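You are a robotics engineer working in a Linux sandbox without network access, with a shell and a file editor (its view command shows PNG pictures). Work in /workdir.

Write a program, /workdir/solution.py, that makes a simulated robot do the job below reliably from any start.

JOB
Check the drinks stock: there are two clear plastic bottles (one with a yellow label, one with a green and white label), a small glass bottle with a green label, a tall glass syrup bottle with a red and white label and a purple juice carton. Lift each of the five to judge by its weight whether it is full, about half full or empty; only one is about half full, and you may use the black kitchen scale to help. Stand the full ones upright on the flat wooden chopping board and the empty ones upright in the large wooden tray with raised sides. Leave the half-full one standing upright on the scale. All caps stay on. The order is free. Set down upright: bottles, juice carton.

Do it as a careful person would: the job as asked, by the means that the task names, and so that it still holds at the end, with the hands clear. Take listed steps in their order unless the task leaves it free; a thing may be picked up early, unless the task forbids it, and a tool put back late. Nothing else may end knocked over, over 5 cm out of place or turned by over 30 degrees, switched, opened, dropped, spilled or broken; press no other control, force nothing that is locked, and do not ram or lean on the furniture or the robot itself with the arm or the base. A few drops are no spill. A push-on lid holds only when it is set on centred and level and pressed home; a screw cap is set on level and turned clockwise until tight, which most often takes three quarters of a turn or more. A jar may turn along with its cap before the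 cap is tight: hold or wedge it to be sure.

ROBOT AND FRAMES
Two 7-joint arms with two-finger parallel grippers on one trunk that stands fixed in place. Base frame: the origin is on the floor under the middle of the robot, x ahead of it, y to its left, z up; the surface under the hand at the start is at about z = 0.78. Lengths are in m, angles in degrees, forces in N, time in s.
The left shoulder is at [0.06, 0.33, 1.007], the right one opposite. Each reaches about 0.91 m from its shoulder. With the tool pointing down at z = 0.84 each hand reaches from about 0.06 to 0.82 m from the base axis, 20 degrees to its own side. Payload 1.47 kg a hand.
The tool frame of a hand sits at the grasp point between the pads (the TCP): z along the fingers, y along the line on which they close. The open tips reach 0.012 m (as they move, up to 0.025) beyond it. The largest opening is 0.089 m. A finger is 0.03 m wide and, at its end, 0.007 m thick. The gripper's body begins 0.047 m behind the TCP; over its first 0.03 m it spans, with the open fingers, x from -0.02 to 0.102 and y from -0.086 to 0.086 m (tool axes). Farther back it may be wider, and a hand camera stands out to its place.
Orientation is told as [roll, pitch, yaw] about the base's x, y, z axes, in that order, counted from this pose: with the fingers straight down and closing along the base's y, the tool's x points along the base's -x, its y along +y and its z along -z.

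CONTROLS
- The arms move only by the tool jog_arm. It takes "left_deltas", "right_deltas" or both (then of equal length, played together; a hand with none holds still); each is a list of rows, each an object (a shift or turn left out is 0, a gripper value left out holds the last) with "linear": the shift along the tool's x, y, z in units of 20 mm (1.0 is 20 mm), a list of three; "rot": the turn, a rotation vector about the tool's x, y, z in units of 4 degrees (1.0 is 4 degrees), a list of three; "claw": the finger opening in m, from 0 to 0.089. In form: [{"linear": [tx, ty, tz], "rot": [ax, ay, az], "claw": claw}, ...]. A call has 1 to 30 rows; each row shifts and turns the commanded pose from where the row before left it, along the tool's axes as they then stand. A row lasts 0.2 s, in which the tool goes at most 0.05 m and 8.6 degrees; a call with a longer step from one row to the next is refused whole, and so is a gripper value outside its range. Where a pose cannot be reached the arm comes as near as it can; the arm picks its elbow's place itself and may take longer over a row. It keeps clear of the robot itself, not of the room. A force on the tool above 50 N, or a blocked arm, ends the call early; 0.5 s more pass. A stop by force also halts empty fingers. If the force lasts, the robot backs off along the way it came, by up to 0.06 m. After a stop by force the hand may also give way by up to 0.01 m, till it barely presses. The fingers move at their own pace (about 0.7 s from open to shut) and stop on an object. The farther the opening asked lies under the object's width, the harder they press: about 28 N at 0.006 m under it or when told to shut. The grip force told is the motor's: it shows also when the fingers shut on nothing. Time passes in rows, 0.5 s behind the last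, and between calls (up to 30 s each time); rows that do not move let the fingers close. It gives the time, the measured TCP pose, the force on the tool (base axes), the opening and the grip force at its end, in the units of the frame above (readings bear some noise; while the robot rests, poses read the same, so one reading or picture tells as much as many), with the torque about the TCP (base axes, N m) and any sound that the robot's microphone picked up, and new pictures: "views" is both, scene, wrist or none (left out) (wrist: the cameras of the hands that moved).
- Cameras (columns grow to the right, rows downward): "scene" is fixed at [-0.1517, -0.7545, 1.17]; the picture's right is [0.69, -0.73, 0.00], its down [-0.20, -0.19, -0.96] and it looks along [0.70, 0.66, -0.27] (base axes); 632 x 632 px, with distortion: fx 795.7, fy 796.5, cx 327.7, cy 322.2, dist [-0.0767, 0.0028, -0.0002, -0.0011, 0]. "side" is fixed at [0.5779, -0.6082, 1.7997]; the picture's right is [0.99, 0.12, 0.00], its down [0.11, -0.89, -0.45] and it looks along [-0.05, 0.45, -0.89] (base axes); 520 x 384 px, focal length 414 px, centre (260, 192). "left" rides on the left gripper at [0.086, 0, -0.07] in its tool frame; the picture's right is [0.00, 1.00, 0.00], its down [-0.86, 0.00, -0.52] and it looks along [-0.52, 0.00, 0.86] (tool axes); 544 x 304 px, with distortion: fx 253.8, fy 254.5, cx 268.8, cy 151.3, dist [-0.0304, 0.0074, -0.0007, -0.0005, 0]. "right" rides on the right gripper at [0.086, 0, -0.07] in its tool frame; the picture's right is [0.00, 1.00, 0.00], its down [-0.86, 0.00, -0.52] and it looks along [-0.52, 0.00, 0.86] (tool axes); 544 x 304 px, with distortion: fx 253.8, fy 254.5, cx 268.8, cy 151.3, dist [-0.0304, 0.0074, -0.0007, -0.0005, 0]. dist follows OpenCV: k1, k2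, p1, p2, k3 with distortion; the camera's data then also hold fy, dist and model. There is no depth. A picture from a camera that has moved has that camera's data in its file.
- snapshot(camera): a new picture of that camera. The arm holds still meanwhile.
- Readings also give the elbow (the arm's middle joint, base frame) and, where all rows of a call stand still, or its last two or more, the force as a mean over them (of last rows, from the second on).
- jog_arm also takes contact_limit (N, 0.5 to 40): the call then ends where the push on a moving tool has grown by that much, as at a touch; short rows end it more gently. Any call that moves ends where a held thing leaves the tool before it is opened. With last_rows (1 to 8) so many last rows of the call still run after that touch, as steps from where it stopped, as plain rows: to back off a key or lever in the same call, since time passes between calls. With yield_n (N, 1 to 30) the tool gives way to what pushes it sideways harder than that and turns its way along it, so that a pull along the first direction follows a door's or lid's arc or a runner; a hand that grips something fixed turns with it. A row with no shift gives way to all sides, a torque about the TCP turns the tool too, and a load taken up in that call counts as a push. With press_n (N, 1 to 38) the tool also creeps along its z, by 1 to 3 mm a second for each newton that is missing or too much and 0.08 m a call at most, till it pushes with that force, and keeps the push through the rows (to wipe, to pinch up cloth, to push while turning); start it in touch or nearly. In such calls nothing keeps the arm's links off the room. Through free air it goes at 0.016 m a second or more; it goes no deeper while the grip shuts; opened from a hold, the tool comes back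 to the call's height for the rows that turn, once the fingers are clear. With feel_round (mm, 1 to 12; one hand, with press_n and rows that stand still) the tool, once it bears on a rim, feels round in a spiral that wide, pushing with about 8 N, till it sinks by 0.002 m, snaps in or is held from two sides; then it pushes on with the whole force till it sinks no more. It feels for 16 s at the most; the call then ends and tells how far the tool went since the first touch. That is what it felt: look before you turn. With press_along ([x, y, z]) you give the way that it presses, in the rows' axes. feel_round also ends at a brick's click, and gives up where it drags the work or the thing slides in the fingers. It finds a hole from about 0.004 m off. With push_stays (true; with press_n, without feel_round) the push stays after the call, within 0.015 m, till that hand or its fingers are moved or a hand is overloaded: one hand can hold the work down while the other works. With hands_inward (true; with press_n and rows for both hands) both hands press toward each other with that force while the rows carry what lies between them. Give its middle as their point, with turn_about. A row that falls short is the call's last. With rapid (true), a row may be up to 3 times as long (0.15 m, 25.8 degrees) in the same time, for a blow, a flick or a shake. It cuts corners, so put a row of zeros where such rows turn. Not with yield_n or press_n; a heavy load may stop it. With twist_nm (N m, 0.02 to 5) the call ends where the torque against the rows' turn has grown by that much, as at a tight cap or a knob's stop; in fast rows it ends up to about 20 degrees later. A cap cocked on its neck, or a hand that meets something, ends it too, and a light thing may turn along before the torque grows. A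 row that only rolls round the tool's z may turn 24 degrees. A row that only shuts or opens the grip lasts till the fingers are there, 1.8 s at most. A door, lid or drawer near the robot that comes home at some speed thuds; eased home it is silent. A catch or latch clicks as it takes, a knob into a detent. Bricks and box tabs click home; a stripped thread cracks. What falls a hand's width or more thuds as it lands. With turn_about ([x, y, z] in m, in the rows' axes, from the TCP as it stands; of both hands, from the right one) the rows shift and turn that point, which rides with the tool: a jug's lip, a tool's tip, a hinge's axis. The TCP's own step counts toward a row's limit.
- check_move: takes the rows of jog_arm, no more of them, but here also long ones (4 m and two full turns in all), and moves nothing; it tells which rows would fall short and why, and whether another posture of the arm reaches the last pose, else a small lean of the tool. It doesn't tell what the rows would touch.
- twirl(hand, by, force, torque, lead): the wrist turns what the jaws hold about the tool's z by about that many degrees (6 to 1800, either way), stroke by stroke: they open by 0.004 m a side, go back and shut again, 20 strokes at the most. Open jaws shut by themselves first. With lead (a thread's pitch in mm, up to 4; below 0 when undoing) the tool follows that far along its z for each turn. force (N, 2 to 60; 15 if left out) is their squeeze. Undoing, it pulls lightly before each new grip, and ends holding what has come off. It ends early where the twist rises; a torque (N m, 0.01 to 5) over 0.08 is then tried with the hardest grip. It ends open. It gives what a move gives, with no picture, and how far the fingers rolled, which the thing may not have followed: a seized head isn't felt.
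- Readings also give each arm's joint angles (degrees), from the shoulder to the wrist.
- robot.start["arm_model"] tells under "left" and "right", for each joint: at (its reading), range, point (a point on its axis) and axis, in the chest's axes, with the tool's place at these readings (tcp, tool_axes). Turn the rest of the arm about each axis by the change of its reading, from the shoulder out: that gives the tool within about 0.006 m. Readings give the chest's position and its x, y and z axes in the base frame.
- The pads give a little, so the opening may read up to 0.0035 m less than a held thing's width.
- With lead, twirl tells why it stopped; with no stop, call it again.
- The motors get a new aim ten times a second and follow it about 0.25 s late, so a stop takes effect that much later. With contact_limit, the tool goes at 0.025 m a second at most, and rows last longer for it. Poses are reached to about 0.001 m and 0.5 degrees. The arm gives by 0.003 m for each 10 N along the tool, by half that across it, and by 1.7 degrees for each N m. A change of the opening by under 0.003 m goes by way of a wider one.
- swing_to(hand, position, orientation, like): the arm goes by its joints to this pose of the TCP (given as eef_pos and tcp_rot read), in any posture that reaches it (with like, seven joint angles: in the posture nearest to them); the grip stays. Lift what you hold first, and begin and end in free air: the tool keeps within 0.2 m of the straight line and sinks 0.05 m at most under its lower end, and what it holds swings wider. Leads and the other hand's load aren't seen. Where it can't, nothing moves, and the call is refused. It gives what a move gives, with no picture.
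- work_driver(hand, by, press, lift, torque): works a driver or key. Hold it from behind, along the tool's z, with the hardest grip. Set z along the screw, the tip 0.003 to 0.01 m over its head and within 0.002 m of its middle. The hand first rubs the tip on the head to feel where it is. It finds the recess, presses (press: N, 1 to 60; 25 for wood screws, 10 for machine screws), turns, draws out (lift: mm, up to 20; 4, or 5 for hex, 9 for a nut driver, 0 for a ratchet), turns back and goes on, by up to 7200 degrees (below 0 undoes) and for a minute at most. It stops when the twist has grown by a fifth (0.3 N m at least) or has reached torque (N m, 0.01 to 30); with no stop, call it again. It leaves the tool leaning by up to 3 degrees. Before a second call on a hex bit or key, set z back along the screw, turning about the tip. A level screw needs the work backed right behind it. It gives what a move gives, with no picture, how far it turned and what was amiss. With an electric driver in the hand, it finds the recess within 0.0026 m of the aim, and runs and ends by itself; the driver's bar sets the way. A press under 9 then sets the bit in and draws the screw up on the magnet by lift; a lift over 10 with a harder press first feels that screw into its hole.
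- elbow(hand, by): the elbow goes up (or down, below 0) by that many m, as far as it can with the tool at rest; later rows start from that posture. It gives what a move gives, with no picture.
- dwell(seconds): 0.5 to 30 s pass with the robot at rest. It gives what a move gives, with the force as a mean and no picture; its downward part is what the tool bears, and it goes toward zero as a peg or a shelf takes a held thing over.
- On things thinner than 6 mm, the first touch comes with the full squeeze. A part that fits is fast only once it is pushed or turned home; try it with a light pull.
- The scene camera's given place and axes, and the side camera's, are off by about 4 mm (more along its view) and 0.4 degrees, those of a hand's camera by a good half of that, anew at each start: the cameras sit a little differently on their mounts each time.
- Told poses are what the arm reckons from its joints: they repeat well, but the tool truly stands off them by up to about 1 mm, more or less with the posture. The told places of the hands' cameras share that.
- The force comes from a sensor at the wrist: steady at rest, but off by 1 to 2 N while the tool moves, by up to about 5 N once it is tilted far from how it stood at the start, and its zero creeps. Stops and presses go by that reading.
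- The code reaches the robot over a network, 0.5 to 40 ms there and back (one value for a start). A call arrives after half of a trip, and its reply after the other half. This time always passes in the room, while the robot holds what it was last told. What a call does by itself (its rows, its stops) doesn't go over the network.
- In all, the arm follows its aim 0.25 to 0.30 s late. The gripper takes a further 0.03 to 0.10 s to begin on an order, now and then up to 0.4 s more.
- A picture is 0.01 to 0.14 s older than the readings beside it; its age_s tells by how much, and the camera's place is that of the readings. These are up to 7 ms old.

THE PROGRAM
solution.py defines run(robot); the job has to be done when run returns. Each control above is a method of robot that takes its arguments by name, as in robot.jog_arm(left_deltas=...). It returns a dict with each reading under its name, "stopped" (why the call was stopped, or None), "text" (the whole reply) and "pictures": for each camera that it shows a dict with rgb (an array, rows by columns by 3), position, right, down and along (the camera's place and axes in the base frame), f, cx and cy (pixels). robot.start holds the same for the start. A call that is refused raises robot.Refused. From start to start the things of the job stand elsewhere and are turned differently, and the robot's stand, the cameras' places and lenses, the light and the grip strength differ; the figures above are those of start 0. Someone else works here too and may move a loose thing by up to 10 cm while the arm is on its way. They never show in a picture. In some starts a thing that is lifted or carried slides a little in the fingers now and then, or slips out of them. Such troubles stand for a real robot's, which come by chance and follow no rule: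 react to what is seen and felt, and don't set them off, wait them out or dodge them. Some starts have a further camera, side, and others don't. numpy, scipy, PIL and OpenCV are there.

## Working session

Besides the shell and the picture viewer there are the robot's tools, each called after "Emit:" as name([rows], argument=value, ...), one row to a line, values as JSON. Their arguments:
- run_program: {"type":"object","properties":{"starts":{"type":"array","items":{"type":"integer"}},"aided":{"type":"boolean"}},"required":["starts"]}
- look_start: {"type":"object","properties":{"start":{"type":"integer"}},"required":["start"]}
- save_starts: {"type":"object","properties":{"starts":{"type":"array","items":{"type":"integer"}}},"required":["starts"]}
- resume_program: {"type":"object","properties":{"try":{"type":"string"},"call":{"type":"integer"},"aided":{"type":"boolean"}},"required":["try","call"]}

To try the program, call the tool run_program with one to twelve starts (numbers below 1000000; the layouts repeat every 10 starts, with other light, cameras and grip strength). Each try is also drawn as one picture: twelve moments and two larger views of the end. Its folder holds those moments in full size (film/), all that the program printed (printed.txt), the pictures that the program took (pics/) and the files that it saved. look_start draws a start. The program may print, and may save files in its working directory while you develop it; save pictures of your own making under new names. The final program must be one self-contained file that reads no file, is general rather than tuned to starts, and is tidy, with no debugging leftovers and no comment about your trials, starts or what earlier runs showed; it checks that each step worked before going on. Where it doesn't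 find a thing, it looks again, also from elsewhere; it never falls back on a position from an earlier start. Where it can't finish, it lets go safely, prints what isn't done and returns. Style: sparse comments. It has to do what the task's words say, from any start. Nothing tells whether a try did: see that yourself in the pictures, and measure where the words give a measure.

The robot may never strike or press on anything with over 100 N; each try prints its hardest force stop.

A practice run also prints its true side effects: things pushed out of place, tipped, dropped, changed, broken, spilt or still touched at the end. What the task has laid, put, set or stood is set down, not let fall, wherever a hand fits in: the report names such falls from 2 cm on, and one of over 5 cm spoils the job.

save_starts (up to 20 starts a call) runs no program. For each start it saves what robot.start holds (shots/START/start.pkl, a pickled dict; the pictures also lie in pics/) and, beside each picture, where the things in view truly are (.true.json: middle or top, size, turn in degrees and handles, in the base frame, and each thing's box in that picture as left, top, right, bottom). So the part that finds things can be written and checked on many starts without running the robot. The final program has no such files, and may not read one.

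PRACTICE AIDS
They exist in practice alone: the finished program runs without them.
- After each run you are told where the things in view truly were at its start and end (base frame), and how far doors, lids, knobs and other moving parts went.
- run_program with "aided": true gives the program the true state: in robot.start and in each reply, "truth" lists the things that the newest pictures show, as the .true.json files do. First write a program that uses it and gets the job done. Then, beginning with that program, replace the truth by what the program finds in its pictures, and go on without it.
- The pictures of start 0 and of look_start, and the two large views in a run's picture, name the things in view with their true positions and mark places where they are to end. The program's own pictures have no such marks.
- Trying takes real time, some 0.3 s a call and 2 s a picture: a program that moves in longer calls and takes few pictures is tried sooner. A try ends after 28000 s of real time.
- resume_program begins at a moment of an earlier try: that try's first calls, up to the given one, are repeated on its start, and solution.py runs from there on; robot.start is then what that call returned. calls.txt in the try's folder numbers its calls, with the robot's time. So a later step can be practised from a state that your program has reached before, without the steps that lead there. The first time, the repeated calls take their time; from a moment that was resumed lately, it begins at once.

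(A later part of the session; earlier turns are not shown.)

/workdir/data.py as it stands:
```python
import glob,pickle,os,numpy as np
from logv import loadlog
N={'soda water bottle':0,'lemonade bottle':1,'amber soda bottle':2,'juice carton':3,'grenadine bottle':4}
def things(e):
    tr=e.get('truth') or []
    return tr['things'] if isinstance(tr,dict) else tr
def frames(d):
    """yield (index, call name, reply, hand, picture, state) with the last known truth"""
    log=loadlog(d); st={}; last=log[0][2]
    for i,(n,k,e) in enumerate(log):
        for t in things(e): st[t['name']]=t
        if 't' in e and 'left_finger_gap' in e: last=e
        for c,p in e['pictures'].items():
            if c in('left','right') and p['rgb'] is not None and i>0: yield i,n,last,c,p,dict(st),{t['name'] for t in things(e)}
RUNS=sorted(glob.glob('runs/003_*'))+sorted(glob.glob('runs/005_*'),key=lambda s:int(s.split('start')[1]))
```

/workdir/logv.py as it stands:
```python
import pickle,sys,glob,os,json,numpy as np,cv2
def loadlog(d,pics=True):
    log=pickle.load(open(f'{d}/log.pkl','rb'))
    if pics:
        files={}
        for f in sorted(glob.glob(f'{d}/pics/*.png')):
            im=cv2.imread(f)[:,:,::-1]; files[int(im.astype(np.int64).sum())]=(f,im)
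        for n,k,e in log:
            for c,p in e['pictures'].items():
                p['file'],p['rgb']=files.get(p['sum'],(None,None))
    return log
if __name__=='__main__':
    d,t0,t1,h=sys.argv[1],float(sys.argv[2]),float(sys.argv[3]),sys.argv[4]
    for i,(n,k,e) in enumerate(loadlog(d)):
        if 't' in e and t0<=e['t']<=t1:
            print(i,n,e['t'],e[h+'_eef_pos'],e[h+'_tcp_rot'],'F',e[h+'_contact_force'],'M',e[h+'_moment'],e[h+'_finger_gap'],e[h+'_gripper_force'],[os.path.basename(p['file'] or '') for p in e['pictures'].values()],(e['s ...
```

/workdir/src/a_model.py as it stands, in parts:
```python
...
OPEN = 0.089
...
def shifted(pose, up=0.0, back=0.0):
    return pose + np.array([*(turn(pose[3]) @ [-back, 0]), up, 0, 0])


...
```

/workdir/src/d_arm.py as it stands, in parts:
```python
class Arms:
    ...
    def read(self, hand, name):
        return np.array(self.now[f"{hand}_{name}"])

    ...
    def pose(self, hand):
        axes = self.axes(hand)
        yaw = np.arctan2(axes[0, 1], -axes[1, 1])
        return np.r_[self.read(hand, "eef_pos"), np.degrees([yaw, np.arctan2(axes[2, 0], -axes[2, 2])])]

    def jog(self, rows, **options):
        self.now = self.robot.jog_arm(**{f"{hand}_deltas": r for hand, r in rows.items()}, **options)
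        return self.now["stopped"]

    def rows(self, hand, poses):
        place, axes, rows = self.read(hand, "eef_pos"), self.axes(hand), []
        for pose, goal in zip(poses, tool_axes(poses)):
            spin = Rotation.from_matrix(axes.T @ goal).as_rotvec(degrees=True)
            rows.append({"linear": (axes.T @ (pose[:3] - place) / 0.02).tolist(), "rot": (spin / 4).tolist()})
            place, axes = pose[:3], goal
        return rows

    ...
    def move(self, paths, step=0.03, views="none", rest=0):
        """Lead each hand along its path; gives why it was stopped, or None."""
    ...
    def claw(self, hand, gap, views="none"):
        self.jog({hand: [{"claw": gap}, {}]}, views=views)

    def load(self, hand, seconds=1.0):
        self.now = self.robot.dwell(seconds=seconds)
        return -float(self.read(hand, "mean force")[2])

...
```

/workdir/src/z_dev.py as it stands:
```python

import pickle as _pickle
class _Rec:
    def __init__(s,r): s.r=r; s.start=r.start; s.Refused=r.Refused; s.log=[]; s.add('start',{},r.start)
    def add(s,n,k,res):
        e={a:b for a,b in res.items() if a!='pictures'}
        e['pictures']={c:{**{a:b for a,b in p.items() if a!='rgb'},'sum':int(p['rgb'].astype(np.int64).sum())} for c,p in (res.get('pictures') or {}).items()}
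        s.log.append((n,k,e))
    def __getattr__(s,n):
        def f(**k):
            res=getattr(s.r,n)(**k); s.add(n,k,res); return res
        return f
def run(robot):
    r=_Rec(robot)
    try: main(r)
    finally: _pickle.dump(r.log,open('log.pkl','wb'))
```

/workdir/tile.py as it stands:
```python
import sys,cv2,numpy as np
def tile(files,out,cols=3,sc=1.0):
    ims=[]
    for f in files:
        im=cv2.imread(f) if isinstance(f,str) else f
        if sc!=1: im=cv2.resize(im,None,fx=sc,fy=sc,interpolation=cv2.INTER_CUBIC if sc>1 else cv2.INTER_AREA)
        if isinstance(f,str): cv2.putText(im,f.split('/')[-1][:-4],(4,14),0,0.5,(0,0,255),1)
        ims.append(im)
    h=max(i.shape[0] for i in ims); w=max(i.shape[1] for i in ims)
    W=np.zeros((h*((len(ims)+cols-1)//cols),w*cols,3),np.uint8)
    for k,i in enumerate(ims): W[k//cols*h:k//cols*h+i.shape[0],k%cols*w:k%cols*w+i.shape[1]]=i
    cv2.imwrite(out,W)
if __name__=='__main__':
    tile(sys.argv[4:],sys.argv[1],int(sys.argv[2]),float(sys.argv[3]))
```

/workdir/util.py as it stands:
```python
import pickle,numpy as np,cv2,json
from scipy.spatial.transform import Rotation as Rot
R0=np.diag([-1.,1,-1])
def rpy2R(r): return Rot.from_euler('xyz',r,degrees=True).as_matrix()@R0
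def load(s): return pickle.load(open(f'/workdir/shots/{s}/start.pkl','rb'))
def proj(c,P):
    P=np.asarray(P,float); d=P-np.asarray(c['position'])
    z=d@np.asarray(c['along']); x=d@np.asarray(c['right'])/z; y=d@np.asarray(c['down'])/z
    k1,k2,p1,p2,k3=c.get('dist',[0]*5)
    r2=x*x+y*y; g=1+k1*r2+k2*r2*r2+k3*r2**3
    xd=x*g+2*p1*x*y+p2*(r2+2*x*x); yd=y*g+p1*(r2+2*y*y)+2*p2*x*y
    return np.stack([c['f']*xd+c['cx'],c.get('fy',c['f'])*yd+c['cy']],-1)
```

View /workdir/v/c2.png

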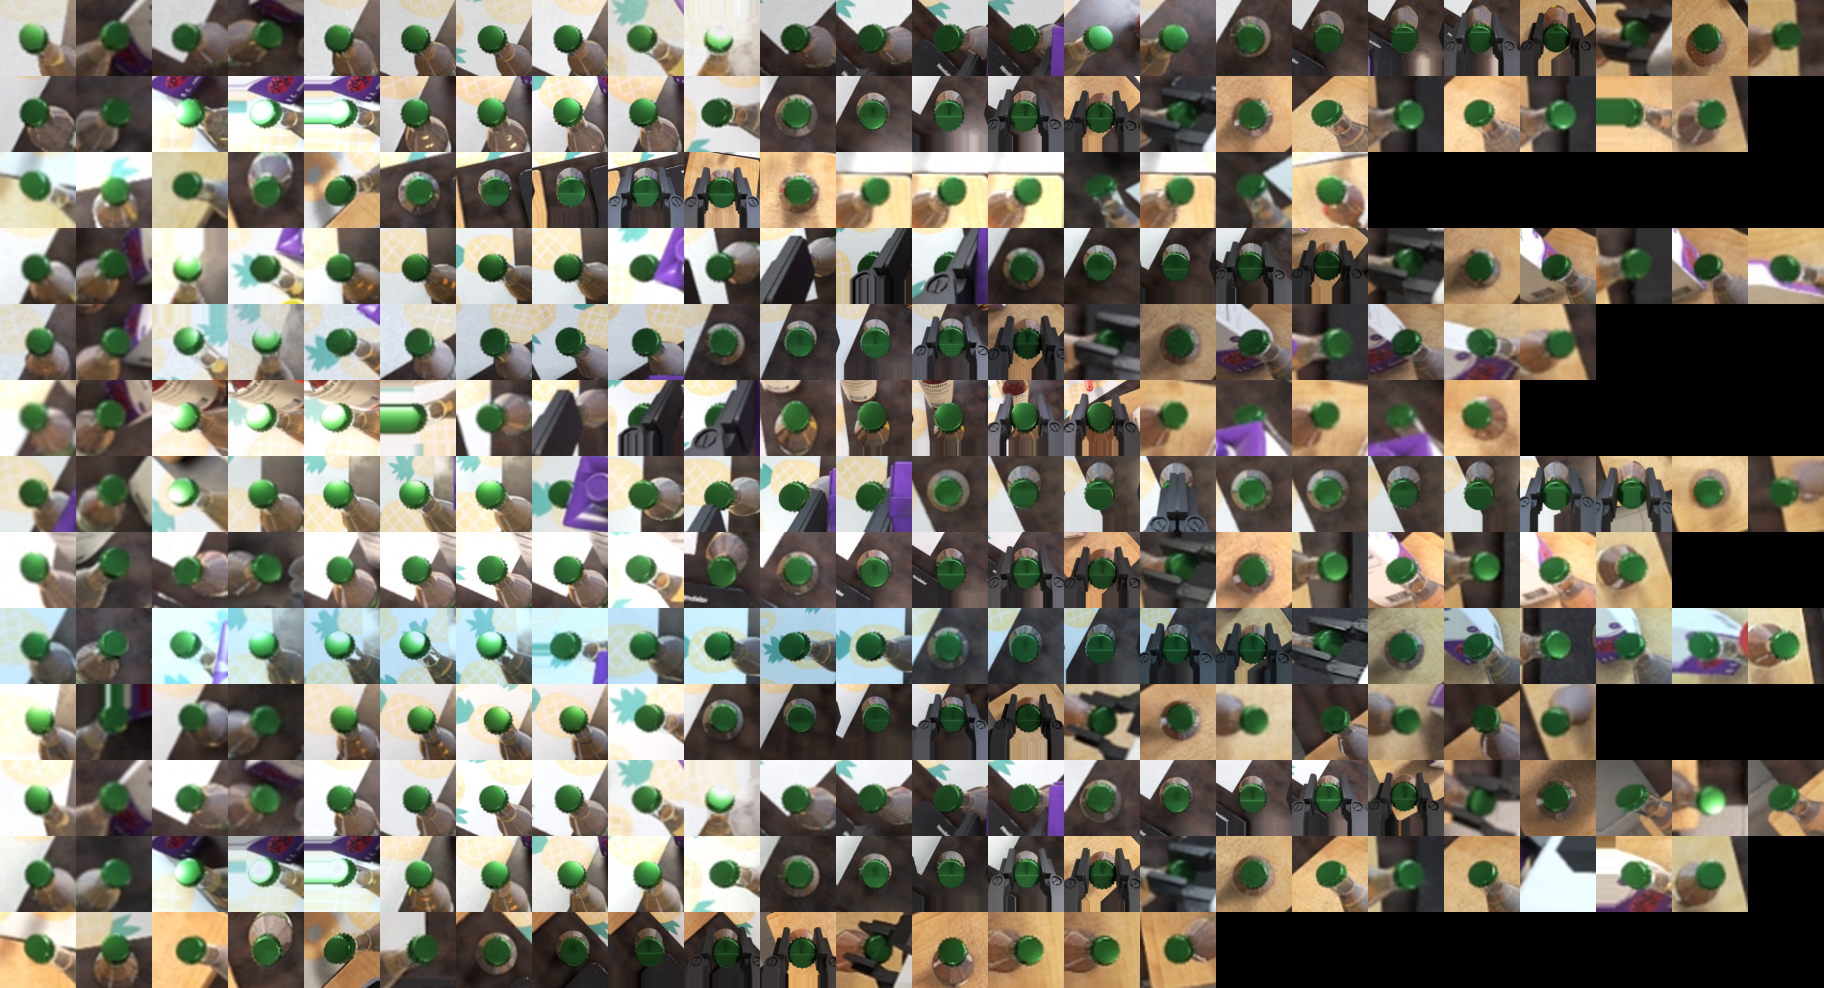

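View /workdir/v/c4.png

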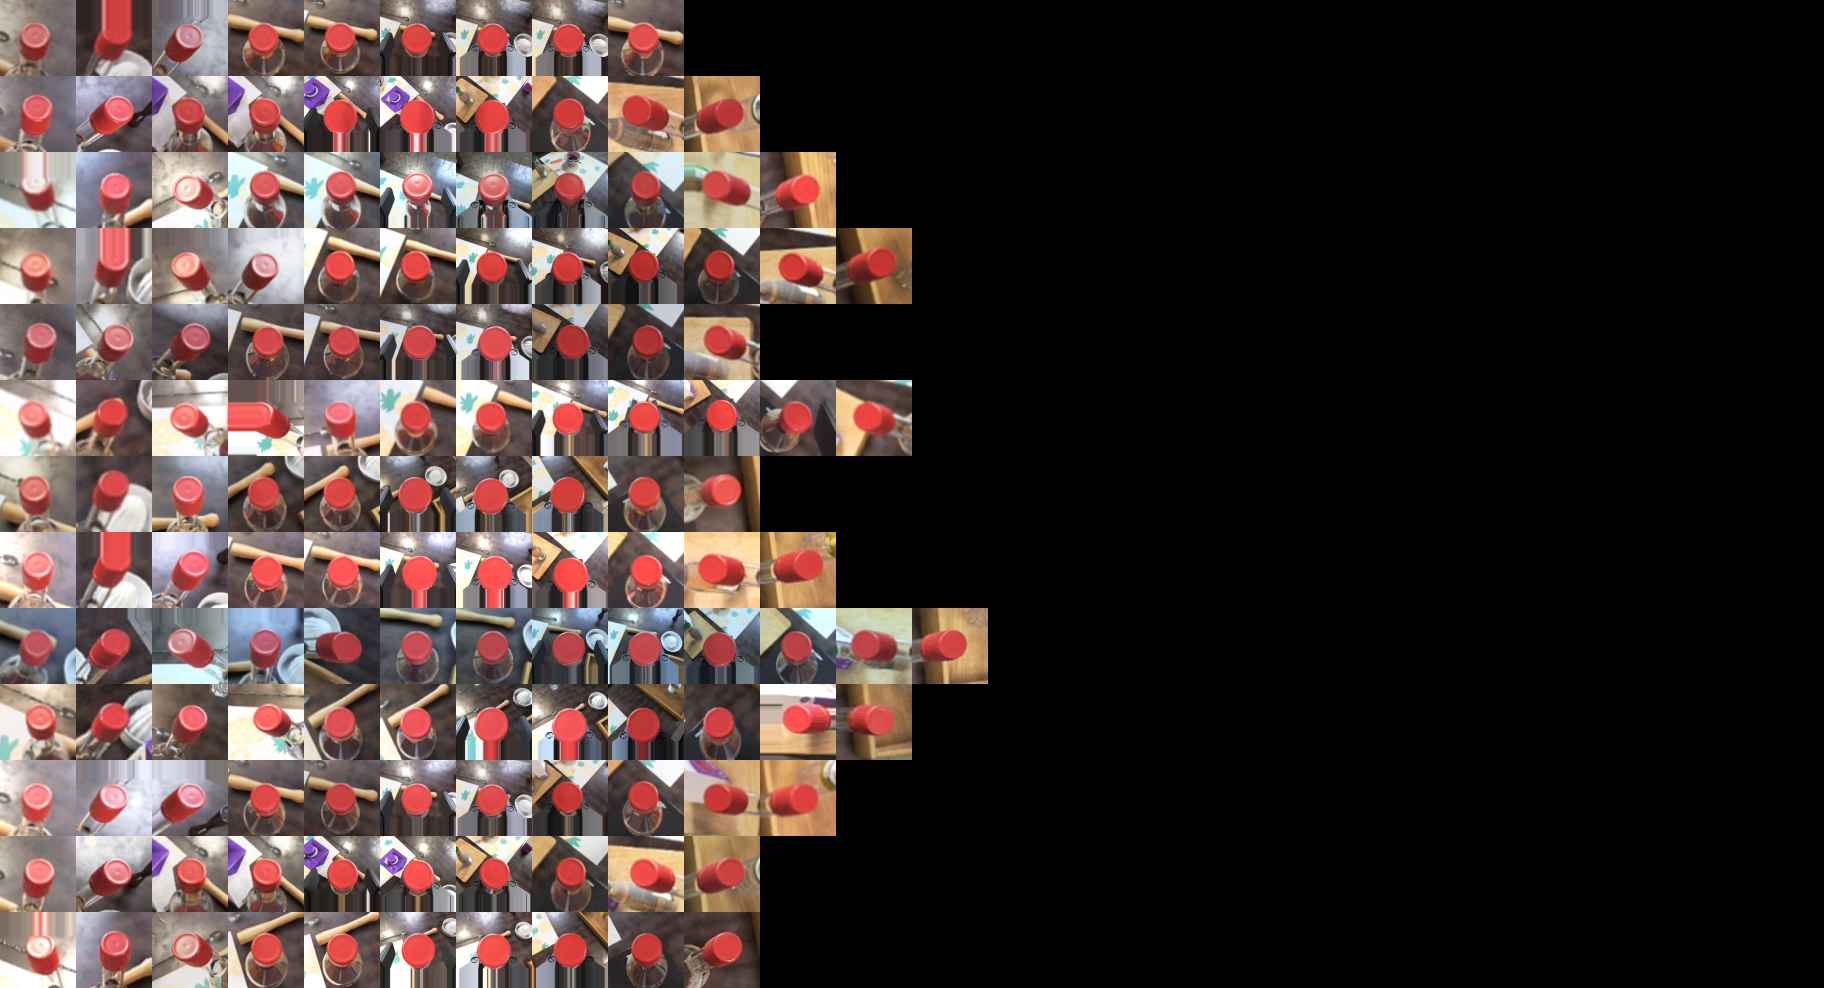

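```bash
cd /workdir; tail -22 runs/005_start5/printed.txt | cut -c1-260; python logv.py runs/005_start5 150 230 right | cut -c1-250 | tail -24
```

```text
small glass bottle left [  0.678  -0.008   0.935 -13.675  65.   ] 0.74 t 122.5
  gap 0.0295 26.1 [ 0.4 -0.8  0.5] [  10.6   28.8   21.9  102.8 -130.5   25.3  130.4]
    T amber soda bottle [0.677, -0.007, 0.908] tilt 1 yaw -60.0 [0.825, 0.991]
  W [3.42 3.5 ] kg 0.353 level 0.99 gap 0.0295 25.5 [0.07 0.07 0.07]
  path board [[0.678, -0.008, 0.98, -13.675, 65.0], [0.475, 0.125, 1.065, -26.288, 65.0], [0.475, 0.225, 1.065, -14.199, 65.0], [0.5, 0.3, 1.065, -3.9, 65.0], [0.475, 0.4, 1.02, -35.426, 65.0], [0.468, 0.406, 0.981, -34.508, 65.0]]
    T amber soda bottle [0.467, 0.406, 0.908] tilt 1 yaw -81.0 [0.826, 0.991]
  gap 0.0295 25.9 [ 1.1 -0.5 -3.1] [ 0.05  0.1  -0.01] [  60.4  -50.1  -92.3  131.9 -152.9  -27.3   80. ]
    T amber soda bottle [0.467, 0.406, 0.908] tilt 1 yaw -81.0 [0.826, 0.991]
  down stopped in row 12 (left hand): the force on the tool changed by as much as was asked; the commanded pose now lies on the row's line, as far along as the tool got dz -0.0001 [ 1.2 -0.5 -2.6] load 3.31
  zero 0.1
syrup bottle right [ 0.774 -0.006  1.03  24.408 56.   ] 5.3 t 167.2
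  gap 0.0265 25.8 [-0.2 -1.2  0.3] [ 17.1  34.1   7.1  87.7 -18.2   2.6  14.2]
    T grenadine bottle [0.77, -0.006, 0.962] tilt 1 yaw 71.0 [0.813, 1.112]
  W [10.93 10.91] kg 1.113 level 0.53 gap 0.026 25.2 [ 0.07 -0.06  0.04]
  path scale [[0.774, -0.006, 1.075, 24.408, 56.0], [0.438, 0.03, 1.078, 43.603, 56.0]]
    T grenadine bottle [0.435, 0.03, 0.967] tilt 1 yaw 90.0 [0.817, 1.116]
  gap 0.026 26.1 [ -0.1  -0.4 -10.8] [ 0.07 -0.05  0.03] [ 11.1 -20.9  38.7 139.2  65.4   3.9 -51.9]
    T grenadine bottle [0.435, 0.03, 0.967] tilt 1 yaw 90.0 [0.818, 1.116]
  down stopped in row 9 (right hand): the force on the tool changed by as much as was asked; the commanded pose now lies on the row's line, as far along as the tool got dz 0.0114 [-0.3 -0.4 -9.6] load 10.23
  zero -2.17
  MOVED grenadine bottle [0.438 0.03 ] [ 0.461 -0.008] yaw 72.0 85.0 t 206.1
                                                                                                                                                                                                                                                                    
64 jog_arm 153.4 [0.3595, -0.559, 1.3002] [0.2, 29.9, 179.8] F [-0.3, -0.2, -0.1] M [0.03, -0.07, 0.01] 0.0887 0.0 []  []
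65 jog_arm 157.1 [0.3594, -0.5591, 1.3002] [0.2, 29.9, 179.8] F [-0.3, -0.4, 0.3] M [0.07, -0.02, 0.02] 0.0887 0.0 ['086_left.png']  []
67 jog_arm 160.1 [0.3594, -0.559, 1.3002] [0.2, 29.9, 179.8] F [-0.2, -0.4, 0.0] M [0.07, -0.04, 0.02] 0.0887 0.1 [] stopped in row 12 (left hand): the force on the tool changed by as much as was asked; the commanded pose now l []
68 dwell 161.2 [0.3595, -0.5591, 1.3002] [0.2, 29.9, 179.8] F [-0.3, -0.5, 0.0] M [0.08, -0.05, 0.03] 0.0887 0.0 []  []
69 jog_arm 162.5 [0.3594, -0.5591, 1.3002] [0.2, 29.9, 179.8] F [-0.4, -0.6, 0.0] M [0.09, -0.05, 0.03] 0.0887 0.0 []  []
70 dwell 164.0 [0.3594, -0.5591, 1.3002] [0.2, 29.9, 179.8] F [-0.3, -0.6, 0.0] M [0.08, -0.05, 0.03] 0.0887 0.1 []  []
71 jog_arm 167.2 [0.3595, -0.5591, 1.3002] [0.2, 29.9, 179.8] F [-0.3, -0.2, 0.0] M [0.04, -0.06, 0.01] 0.0887 0.1 ['093_left.png']  []
72 jog_arm 172.5 [0.3595, -0.559, 1.3002] [0.2, 29.9, 179.8] F [-0.4, -0.3, 0.0] M [0.06, -0.05, 0.01] 0.0887 0.1 ['095_left.png']  []
73 jog_arm 178.3 [0.747, -0.0184, 1.1605] [-0.2, 56.0, -155.6] F [-0.3, -0.8, 0.1] M [0.08, -0.04, 0.04] 0.0887 0.1 ['096_right.png']  []
74 jog_arm 179.7 [0.7533, -0.0158, 1.1252] [0.4, 55.8, -155.5] F [-0.4, -0.6, 0.2] M [0.07, -0.02, 0.03] 0.0887 0.1 ['098_right.png']  []
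75 jog_arm 182.4 [0.7746, -0.0058, 1.0306] [-0.4, 56.0, -155.7] F [-0.5, -0.5, 0.2] M [0.05, -0.03, 0.02] 0.0887 0.1 ['099_right.png']  []
76 dwell 184.0 [0.7745, -0.0058, 1.031] [-0.4, 56.0, -155.7] F [-0.3, -0.3, 0.2] M [0.03, -0.02, 0.01] 0.0887 0.0 []  []
77 jog_arm 185.5 [0.7746, -0.0061, 1.031] [-0.5, 56.0, -155.8] F [-0.2, -1.2, 0.3] M [0.06, 0.0, 0.02] 0.0265 25.8 []  []
78 jog_arm 188.2 [0.7732, -0.0051, 1.0744] [0.2, 56.0, -155.2] F [-0.1, -0.4, -10.6] M [0.07, -0.08, 0.04] 0.026 25.9 ['102_right.png']  []
79 dwell 189.8 [0.7733, -0.0053, 1.0743] [0.2, 56.0, -155.2] F [-0.3, -0.6, -10.7] M [0.07, -0.07, 0.04] 0.026 26.0 []  []
80 dwell 191.3 [0.7733, -0.0053, 1.0743] [0.2, 56.0, -155.2] F [-0.1, -0.6, -10.7] M [0.07, -0.06, 0.04] 0.026 25.2 []  []
81 jog_arm 196.6 [0.4383, 0.0317, 1.0792] [-0.5, 55.9, -137.2] F [-0.1, -0.4, -10.8] M [0.07, -0.05, 0.03] 0.026 26.1 ['106_right.png']  []
83 jog_arm 199.1 [0.4381, 0.0308, 1.0594] [0.1, 56.2, -136.7] F [-0.3, -0.4, -9.6] M [0.07, 0.04, 0.03] 0.026 26.0 [] stopped in row 9 (right hand): the force on the tool changed by as much as was asked; the commanded pose now l []
84 dwell 200.1 [0.4381, 0.0307, 1.0594] [0.3, 56.2, -136.5] F [-0.4, -0.5, -9.9] M [0.07, 0.01, 0.03] 0.026 26.2 []  []
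85 jog_arm 202.5 [0.4385, 0.0312, 1.0574] [0.7, 56.5, -135.9] F [0.7, -1.2, 0.9] M [0.04, 0.01, 0.06] 0.0887 0.3 []  []
86 dwell 204.0 [0.4388, 0.0305, 1.0569] [0.7, 56.4, -135.9] F [0.5, -1.3, 2.5] M [-0.01, 0.02, 0.07] 0.0887 0.1 []  []
87 jog_arm 206.1 [0.4162, 0.0096, 1.1604] [-0.1, 56.2, -136.6] F [-0.2, -0.6, 0.2] M [0.04, -0.04, 0.03] 0.0887 0.0 ['113_right.png']  []
88 jog_arm 209.1 [0.4026, -0.2189, 1.2895] [0.2, 30.2, -167.0] F [-0.4, -0.3, -0.1] M [0.05, -0.06, 0.02] 0.0887 0.0 ['114_right.png', '114_left.png']  []
```

```bash
cd /workdir; d=runs/005_start5/pics; python tile.py v/t.png 2 1.5 $d/099_right.png $d/102_right.png $d/106_right.png $d/113_right.png; ls runs/005_start5/film; cat runs/005_start5/calls.txt | tail -12 | cut -c1-200
```

```text
00_0s.png
01_14s.png
02_31s.png
03_44s.png
04_64s.png
05_80s.png
06_97s.png
07_115s.png
08_138s.png
09_157s.png
10_188s.png
11_209s.png
77 185.5 s jog_arm
78 188.2 s jog_arm
79 189.8 s dwell
80 191.3 s dwell
81 196.6 s jog_arm
82 196.7 s snapshot
83 199.1 s jog_arm
84 200.1 s dwell
85 202.5 s jog_arm
86 204.0 s dwell
87 206.1 s jog_arm
88 209.1 s jog_arm
```

View /workdir/v/t.png

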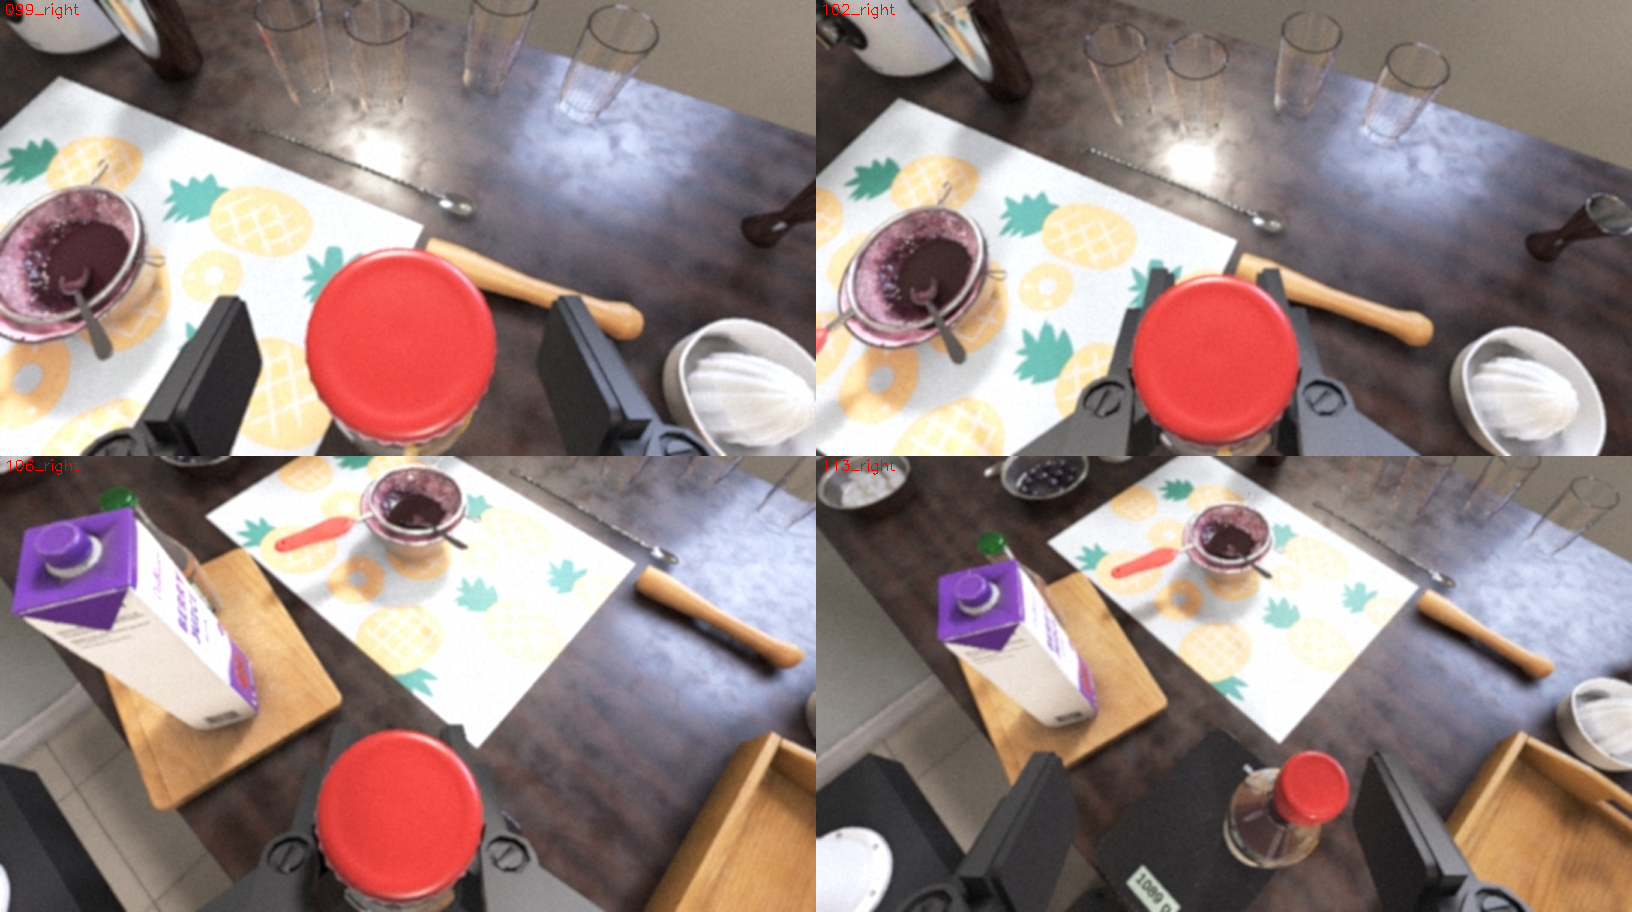

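```bash
cd /workdir; cat > src/t1.py <<'E'
def main(robot):
    A=Arms(robot); h='right'
    def show(tag):
        r=robot.snapshot(camera='right'); tr=r.get('truth') or []
        t=[t for t in tr if t['name']=='grenadine bottle']
        print(tag,A.pose(h).round(4),A.read(h,'contact_force'),A.read(h,'finger_gap'),[(x['centre'],x['tilt'],x['foot_top_z']) for x in t])
    np.set_printoptions(suppress=True,linewidth=200)
    show('start')
    for i in range(5):
        f=A.load(h,0.5)+0.2
        if f<0.8: break
        A.jog({h:A.rows(h,shifted(A.pose(h),-0.0005-0.0002*f)[None])+[{}]}); show('unload %.1f'%f)
    A.jog({h:[{'claw':0.031},{}]}); show('loose')
    A.jog({h:[{'claw':0.04},{}]}); show('wider')
    A.claw(h,OPEN); show('open')
    A.move({h:[shifted(A.pose(h),0.1,0.03)]}); show('away')
E
cd src; cat a_model.py d_arm.py t1.py z_dev.py > ../solution.py
```

```text
(no output)
```

Emit:
resume_program(try="005_start5", call=84, aided=true)

```text
start 5: the program ran to its end; ended at 213 s after 16 calls; force stops 0; side effects: none; picture: runs/006_start5/film.png
truly, at the start (base frame, m): soda water bottle middle [0.392, -0.112, 0.886], turned -43.0 degrees; tray top [0.545, -0.33, 0.789], turned 0.0 degrees; lemonade bottle middle [0.505, -0.115, 0.896], turned 73.0 degrees; amber soda bottle middle [0.678, -0.008, 0.862], turned -61.0 degrees; board top [0.428, 0.343, 0.796], turned 77.0 degrees; juice carton middle [0.701, -0.108, 0.896], turned -2.0 degrees; grenadine bottle middle [0.774, -0.006, 0.929], turned 72.0 degrees; kitchen scale pan top [0.438, 0.03, 0.798], turned -90.0 degrees; lid middle [0.392, -0.112, 0.99], turned -43.0 degrees; lid middle [0.505, -0.115, 1.008], turned 73.0 degrees; lid middle [0.701, -0.108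, 1.011], turned -2.0 degrees; kitchen scale tare button middle [0.334, -0.025, 0.799], slid to -0.0 (shut 0.0, open 0.002); kitchen scale middle [0.42, 0.03, 0.789], turned -90.0 degrees; wooden board middle [0.428, 0.343, 0.788], turned 77.0 degrees; wooden tray middle [0.545, -0.33, 0.811], turned 0.0 degrees; lid middle [0.774, -0.006, 1.071], turned 72.0 degrees
truly, at the end (base frame, m): soda water bottle middle [0.621, -0.368, 0.895], turned -65.0 degrees; tray top [0.545, -0.33, 0.789], turned 0.0 degrees; lemonade bottle middle [0.47, -0.289, 0.905], turned 61.0 degrees; amber soda bottle middle [0.467, 0.406, 0.878], turned -81.0 degrees; board top [0.428, 0.343, 0.796], turned 77.0 degrees; juice carton middle [0.415, 0.283, 0.912], turned 60.0 degrees; grenadine bottle middle [0.461, -0.005, 0.947], turned 75.0 degrees; kitchen scale pan top [0.438, 0.03, 0.798], turned -90.0 degrees; lid middle [0.461, -0.005, 1.089], turned 75.0 degrees; lid middle [0.415, 0.283, 1.027], turned 60.0 degrees; lid middle [0.47, -0.289, 1.017], turned 61.0 degrees; kitchen scale middle [0.42, 0.03, 0.789], turned -90.0 degrees; kitchen scale tare button middle [0.334, -0.025, 0.799], slid to -0.0 (shut 0.0, open 0.002)
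truly, parts that move: kitchen scale tare button slides from 0 (shut) to 2 (open) mm: -0 at the start, -0 to -0 on the way, -0 at the end; right table drawer slides from 0 (shut) to 320 (open) mm: 0 at the start, 0 to 0 on the way, 0 at the end; left table drawer slides from 0 (shut) to 320 (open) mm: 0 at the start, 0 to 0 on the way, 0 at the end
start [ 0.4381  0.0304  1.0592 43.2507 56.2004] [-0.4 -0.5 -9.9] 0.026 [([0.436, 0.028, 0.947], 0, [0.798, 1.096])]
unload 10.3 [ 0.4386  0.0305  1.0592 43.2338 56.2002] [-0.5 -0.6 -3. ] 0.026 [([0.436, 0.028, 0.947], 0, [0.798, 1.096])]
unload 3.0 [ 0.4383  0.0303  1.0592 43.2504 56.3004] [-0.5 -1.1  1. ] 0.026 [([0.436, 0.028, 0.947], 0, [0.798, 1.096])]
loose [ 0.4372  0.0302  1.0593 43.1831 56.2   ] [ 0.  -0.6 -4.4] 0.0307 [([0.436, 0.027, 0.947], 0, [0.798, 1.096])]
wider [ 0.4373  0.0308  1.0588 43.1662 56.2002] [-0.7  0.2 -3.5] 0.0395 [([0.437, 0.026, 0.947], 1, [0.798, 1.097])]
open [ 0.4369  0.0299  1.0565 43.2831 56.2   ] [ 0.5 -1.2  0.3] 0.0887 [([0.456, 0.0, 0.948], 2, [0.797, 1.099])]
away [ 0.4167  0.0108  1.1534 43.1831 56.2   ] [-0.1 -0.4  0. ] 0.0887 [([0.461, -0.005, 0.947], 0, [0.798, 1.096])]
```

```bash
cd /workdir; python - <<'E'
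s=open('src/t1.py').read()
s=s.replace("""    A.jog({h:[{'claw':0.04},{}]}); show('wider')
""","""    for i in range(3):
        A.jog({h:A.rows(h,shifted(A.pose(h),-0.003)[None])+[{}]}); show('lower')
    A.jog({h:[{'claw':0.04},{}]}); show('wider')
""")
open('src/t1.py','w').write(s)
E
cd src; cat a_model.py d_arm.py t1.py z_dev.py > ../solution.py
```

```text
(no output)
```

Emit:
resume_program(try="005_start5", call=84, aided=true)

```text
start 5: the program ran to its end; ended at 215 s after 22 calls; force stops 0; side effects: none; picture: runs/007_start5/film.png
truly, at the start (base frame, m): soda water bottle middle [0.392, -0.112, 0.886], turned -43.0 degrees; tray top [0.545, -0.33, 0.789], turned 0.0 degrees; lemonade bottle middle [0.505, -0.115, 0.896], turned 73.0 degrees; amber soda bottle middle [0.678, -0.008, 0.862], turned -61.0 degrees; board top [0.428, 0.343, 0.796], turned 77.0 degrees; juice carton middle [0.701, -0.108, 0.896], turned -2.0 degrees; grenadine bottle middle [0.774, -0.006, 0.929], turned 72.0 degrees; kitchen scale pan top [0.438, 0.03, 0.798], turned -90.0 degrees; lid middle [0.392, -0.112, 0.99], turned -43.0 degrees; lid middle [0.505, -0.115, 1.008], turned 73.0 degrees; lid middle [0.701, -0.108, 1.011], turned -2.0 degrees; kitchen scale tare button middle [0.334, -0.025, 0.799], slid to -0.0 (shut 0.0, open 0.002); kitchen scale middle [0.42, 0.03, 0.789], turned -90.0 degrees; wooden board middle [0.428, 0.343, 0.788], turned 77.0 degrees; wooden tray middle [0.545, -0.33, 0.811], turned 0.0 degrees; lid middle [0.774, -0.006, 1.071], turned 72.0 degrees
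truly, at the end (base frame, m): soda water bottle middle [0.621, -0.368, 0.895], turned -65.0 degrees; tray top [0.545, -0.33, 0.789], turned 0.0 degrees; lemonade bottle middle [0.47, -0.289, 0.905], turned 61.0 degrees; amber soda bottle middle [0.467, 0.406, 0.878], turned -81.0 degrees; board top [0.428, 0.343, 0.796], turned 77.0 degrees; juice carton middle [0.415, 0.283, 0.912], turned 60.0 degrees; grenadine bottle middle [0.436, 0.028, 0.947], turned 90.0 degrees; kitchen scale pan top [0.438, 0.03, 0.798], turned -90.0 degrees; lid middle [0.436, 0.028, 1.089], turned 90.0 degrees; lid middle [0.415, 0.283, 1.027], turned 60.0 degrees; lid middle [0.47, -0.289, 1.017], turned 61.0 degrees; kitchen scale middle [0.42, 0.03, 0.789], turned -90.0 degrees; kitchen scale tare button middle [0.334, -0.025, 0.799], slid to -0.0 (shut 0.0, open 0.002)
truly, parts that move: kitchen scale tare button slides from 0 (shut) to 2 (open) mm: -0 at the start, -0 to -0 on the way, -0 at the end; right table drawer slides from 0 (shut) to 320 (open) mm: 0 at the start, 0 to 0 on the way, 0 at the end
start [ 0.4381  0.0304  1.0592 43.2507 56.2004] [-0.4 -0.5 -9.9] 0.026 [([0.436, 0.028, 0.947], 0, [0.798, 1.096])]
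unload 10.3 [ 0.4386  0.0305  1.0592 43.2338 56.2002] [-0.5 -0.6 -3. ] 0.026 [([0.436, 0.028, 0.947], 0, [0.798, 1.096])]
unload 3.0 [ 0.4383  0.0303  1.0592 43.2504 56.3004] [-0.5 -1.1  1. ] 0.026 [([0.436, 0.028, 0.947], 0, [0.798, 1.096])]
loose [ 0.4376  0.0302  1.0591 43.2169 56.2   ] [-0.4 -0.7 -3.4] 0.0307 [([0.436, 0.028, 0.947], 0, [0.798, 1.096])]
lower [ 0.4383  0.0312  1.0509 43.3338 56.2002] [ 0.1 -0.3  0.3] 0.0307 [([0.436, 0.028, 0.947], 0, [0.798, 1.096])]
lower [ 0.4383  0.0308  1.0474 43.2496 56.3004] [-0.2 -0.4  0.2] 0.0307 [([0.436, 0.028, 0.947], 0, [0.798, 1.096])]
lower [ 0.4381  0.0305  1.044  43.3332 56.4006] [ 0.  -0.5 -0.1] 0.0307 [([0.436, 0.028, 0.947], 0, [0.798, 1.096])]
wider [ 0.4381  0.0305  1.0439 43.2499 56.4004] [-0.1 -0.4 -0.2] 0.04 [([0.436, 0.028, 0.947], 0, [0.798, 1.096])]
open [ 0.4381  0.0305  1.0439 43.3332 56.4006] [-0.2 -0.4  0. ] 0.0885 [([0.436, 0.028, 0.947], 0, [0.798, 1.096])]
away [ 0.4164  0.0099  1.1442 43.568  56.1006] [ 0.  -0.3 -0.1] 0.0885 [([0.436, 0.028, 0.947], 0, [0.798, 1.096])]
```

```bash
cd /workdir; cat > wb.py <<'E'
from data import *
from util import proj,rpy2R
import cv2
from tile import tile
np.set_printoptions(precision=2,suppress=True,linewidth=200)
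def fingers(p,e,c):
    gap=e[c+'_finger_gap']; R=rpy2R(e[c+'_tcp_rot']); T=np.array(e[c+'_eef_pos'])
    tip=0.012+0.013*np.sqrt(max(0,1-gap/0.089)); y=gap/2
    m=np.zeros(p['rgb'].shape[:2],np.uint8)
    for s in(-1,1):
        pts=np.array([[x,s*(y+w),z] for x in(-0.015,0.015) for w,z in((0,tip),(0.007,tip),(0,-0.05),(0.045,-0.05))])
        uv=proj(p,T+pts@R.T)
        cv2.fillConvexPoly(m,cv2.convexHull(uv.astype(np.int32)),1)
    return m
ims=[]
for d in RUNS:
    acc={'left':[],'right':[]}
    for j,(i,n,e,c,p,st,seen) in enumerate(frames(d)):
        m=fingers(p,e,c); f=np.median(p['rgb'][cv2.erode(m,np.ones((9,9)))>0],0)
        acc[c].append([f[0]/f[1],f[2]/f[1]])
        if d==RUNS[3] and j in(0,7,8,24,25,39):
            im=p['rgb'][:,:,::-1].copy(); cv2.drawContours(im,cv2.findContours(m,0,1)[0],-1,(0,0,255),1); ims.append(im)
    print(d[-7:],*[(c,np.median(a,0),np.percentile(a,5,axis=0),np.percentile(a,95,axis=0)) for c,a in acc.items()])
tile(ims,'v/t.png',3)
E
python wb.py | sed 's/array//g'
```

```text
_start0 ('left', ([1.06, 0.97]), ([1.04, 0.96]), ([1.08, 1.  ])) ('right', ([1.05, 0.96]), ([1.  , 0.86]), ([1.44, 1.07]))
_start1 ('left', ([0.97, 1.07]), ([0.95, 1.01]), ([1.03, 1.1 ])) ('right', ([1.05, 1.03]), ([1.02, 0.88]), ([1.49, 1.26]))
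_start2 ('left', ([1.02, 1.01]), ([0.98, 0.9 ]), ([1.18, 1.16])) ('right', ([0.9 , 1.07]), ([0.88, 1.03]), ([1.05, 1.14]))
_start3 ('left', ([1.04, 0.98]), ([1.02, 0.97]), ([1.04, 0.99])) ('right', ([1.02, 0.95]), ([0.98, 0.8 ]), ([1.27, 1.02]))
_start4 ('left', ([1.02, 1.03]), ([1.02, 1.02]), ([1.04, 1.04])) ('right', ([1.03, 1.04]), ([0.99, 0.82]), ([1.36, 1.13]))
_start5 ('left', ([1.08, 0.98]), ([1.05, 0.86]), ([1.13, 1.03])) ('right', ([1.03, 1.02]), ([0.98, 0.97]), ([1.24, 1.07]))
_start6 ('left', ([1., 1.]), ([0.96, 0.93]), ([1.59, 1.05])) ('right', ([1.  , 1.02]), ([0.95, 0.94]), ([1.05, 1.07]))
_start7 ('left', ([0.99, 1.  ]), ([0.98, 0.97]), ([1.02, 1.  ])) ('right', ([1.07, 1.02]), ([1.04, 0.93]), ([1.3 , 1.07]))
_start8 ('left', ([0.94, 1.05]), ([0.94, 1.04]), ([0.96, 1.07])) ('right', ([0.86, 1.12]), ([0.82, 1.04]), ([1.11, 1.23]))
_start9 ('left', ([0.98, 1.06]), ([0.92, 0.82]), ([1.61, 1.12])) ('right', ([1.09, 1.04]), ([0.97, 0.79]), ([1.19, 1.17]))
start10 ('left', ([1.04, 1.  ]), ([1.04, 1.  ]), ([1.04, 1.04])) ('right', ([1.05, 1.  ]), ([1.01, 0.9 ]), ([1.31, 1.1 ]))
start11 ('left', ([0.92, 1.08]), ([0.91, 1.03]), ([0.97, 1.09])) ('right', ([1.05, 0.98]), ([0.99, 0.78]), ([1.23, 1.07]))
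start12 ('left', ([1.05, 0.98]), ([1.  , 0.93]), ([1.94, 1.19])) ('right', ([1.05, 1.  ]), ([1.03, 0.94]), ([1.15, 1.04]))
```

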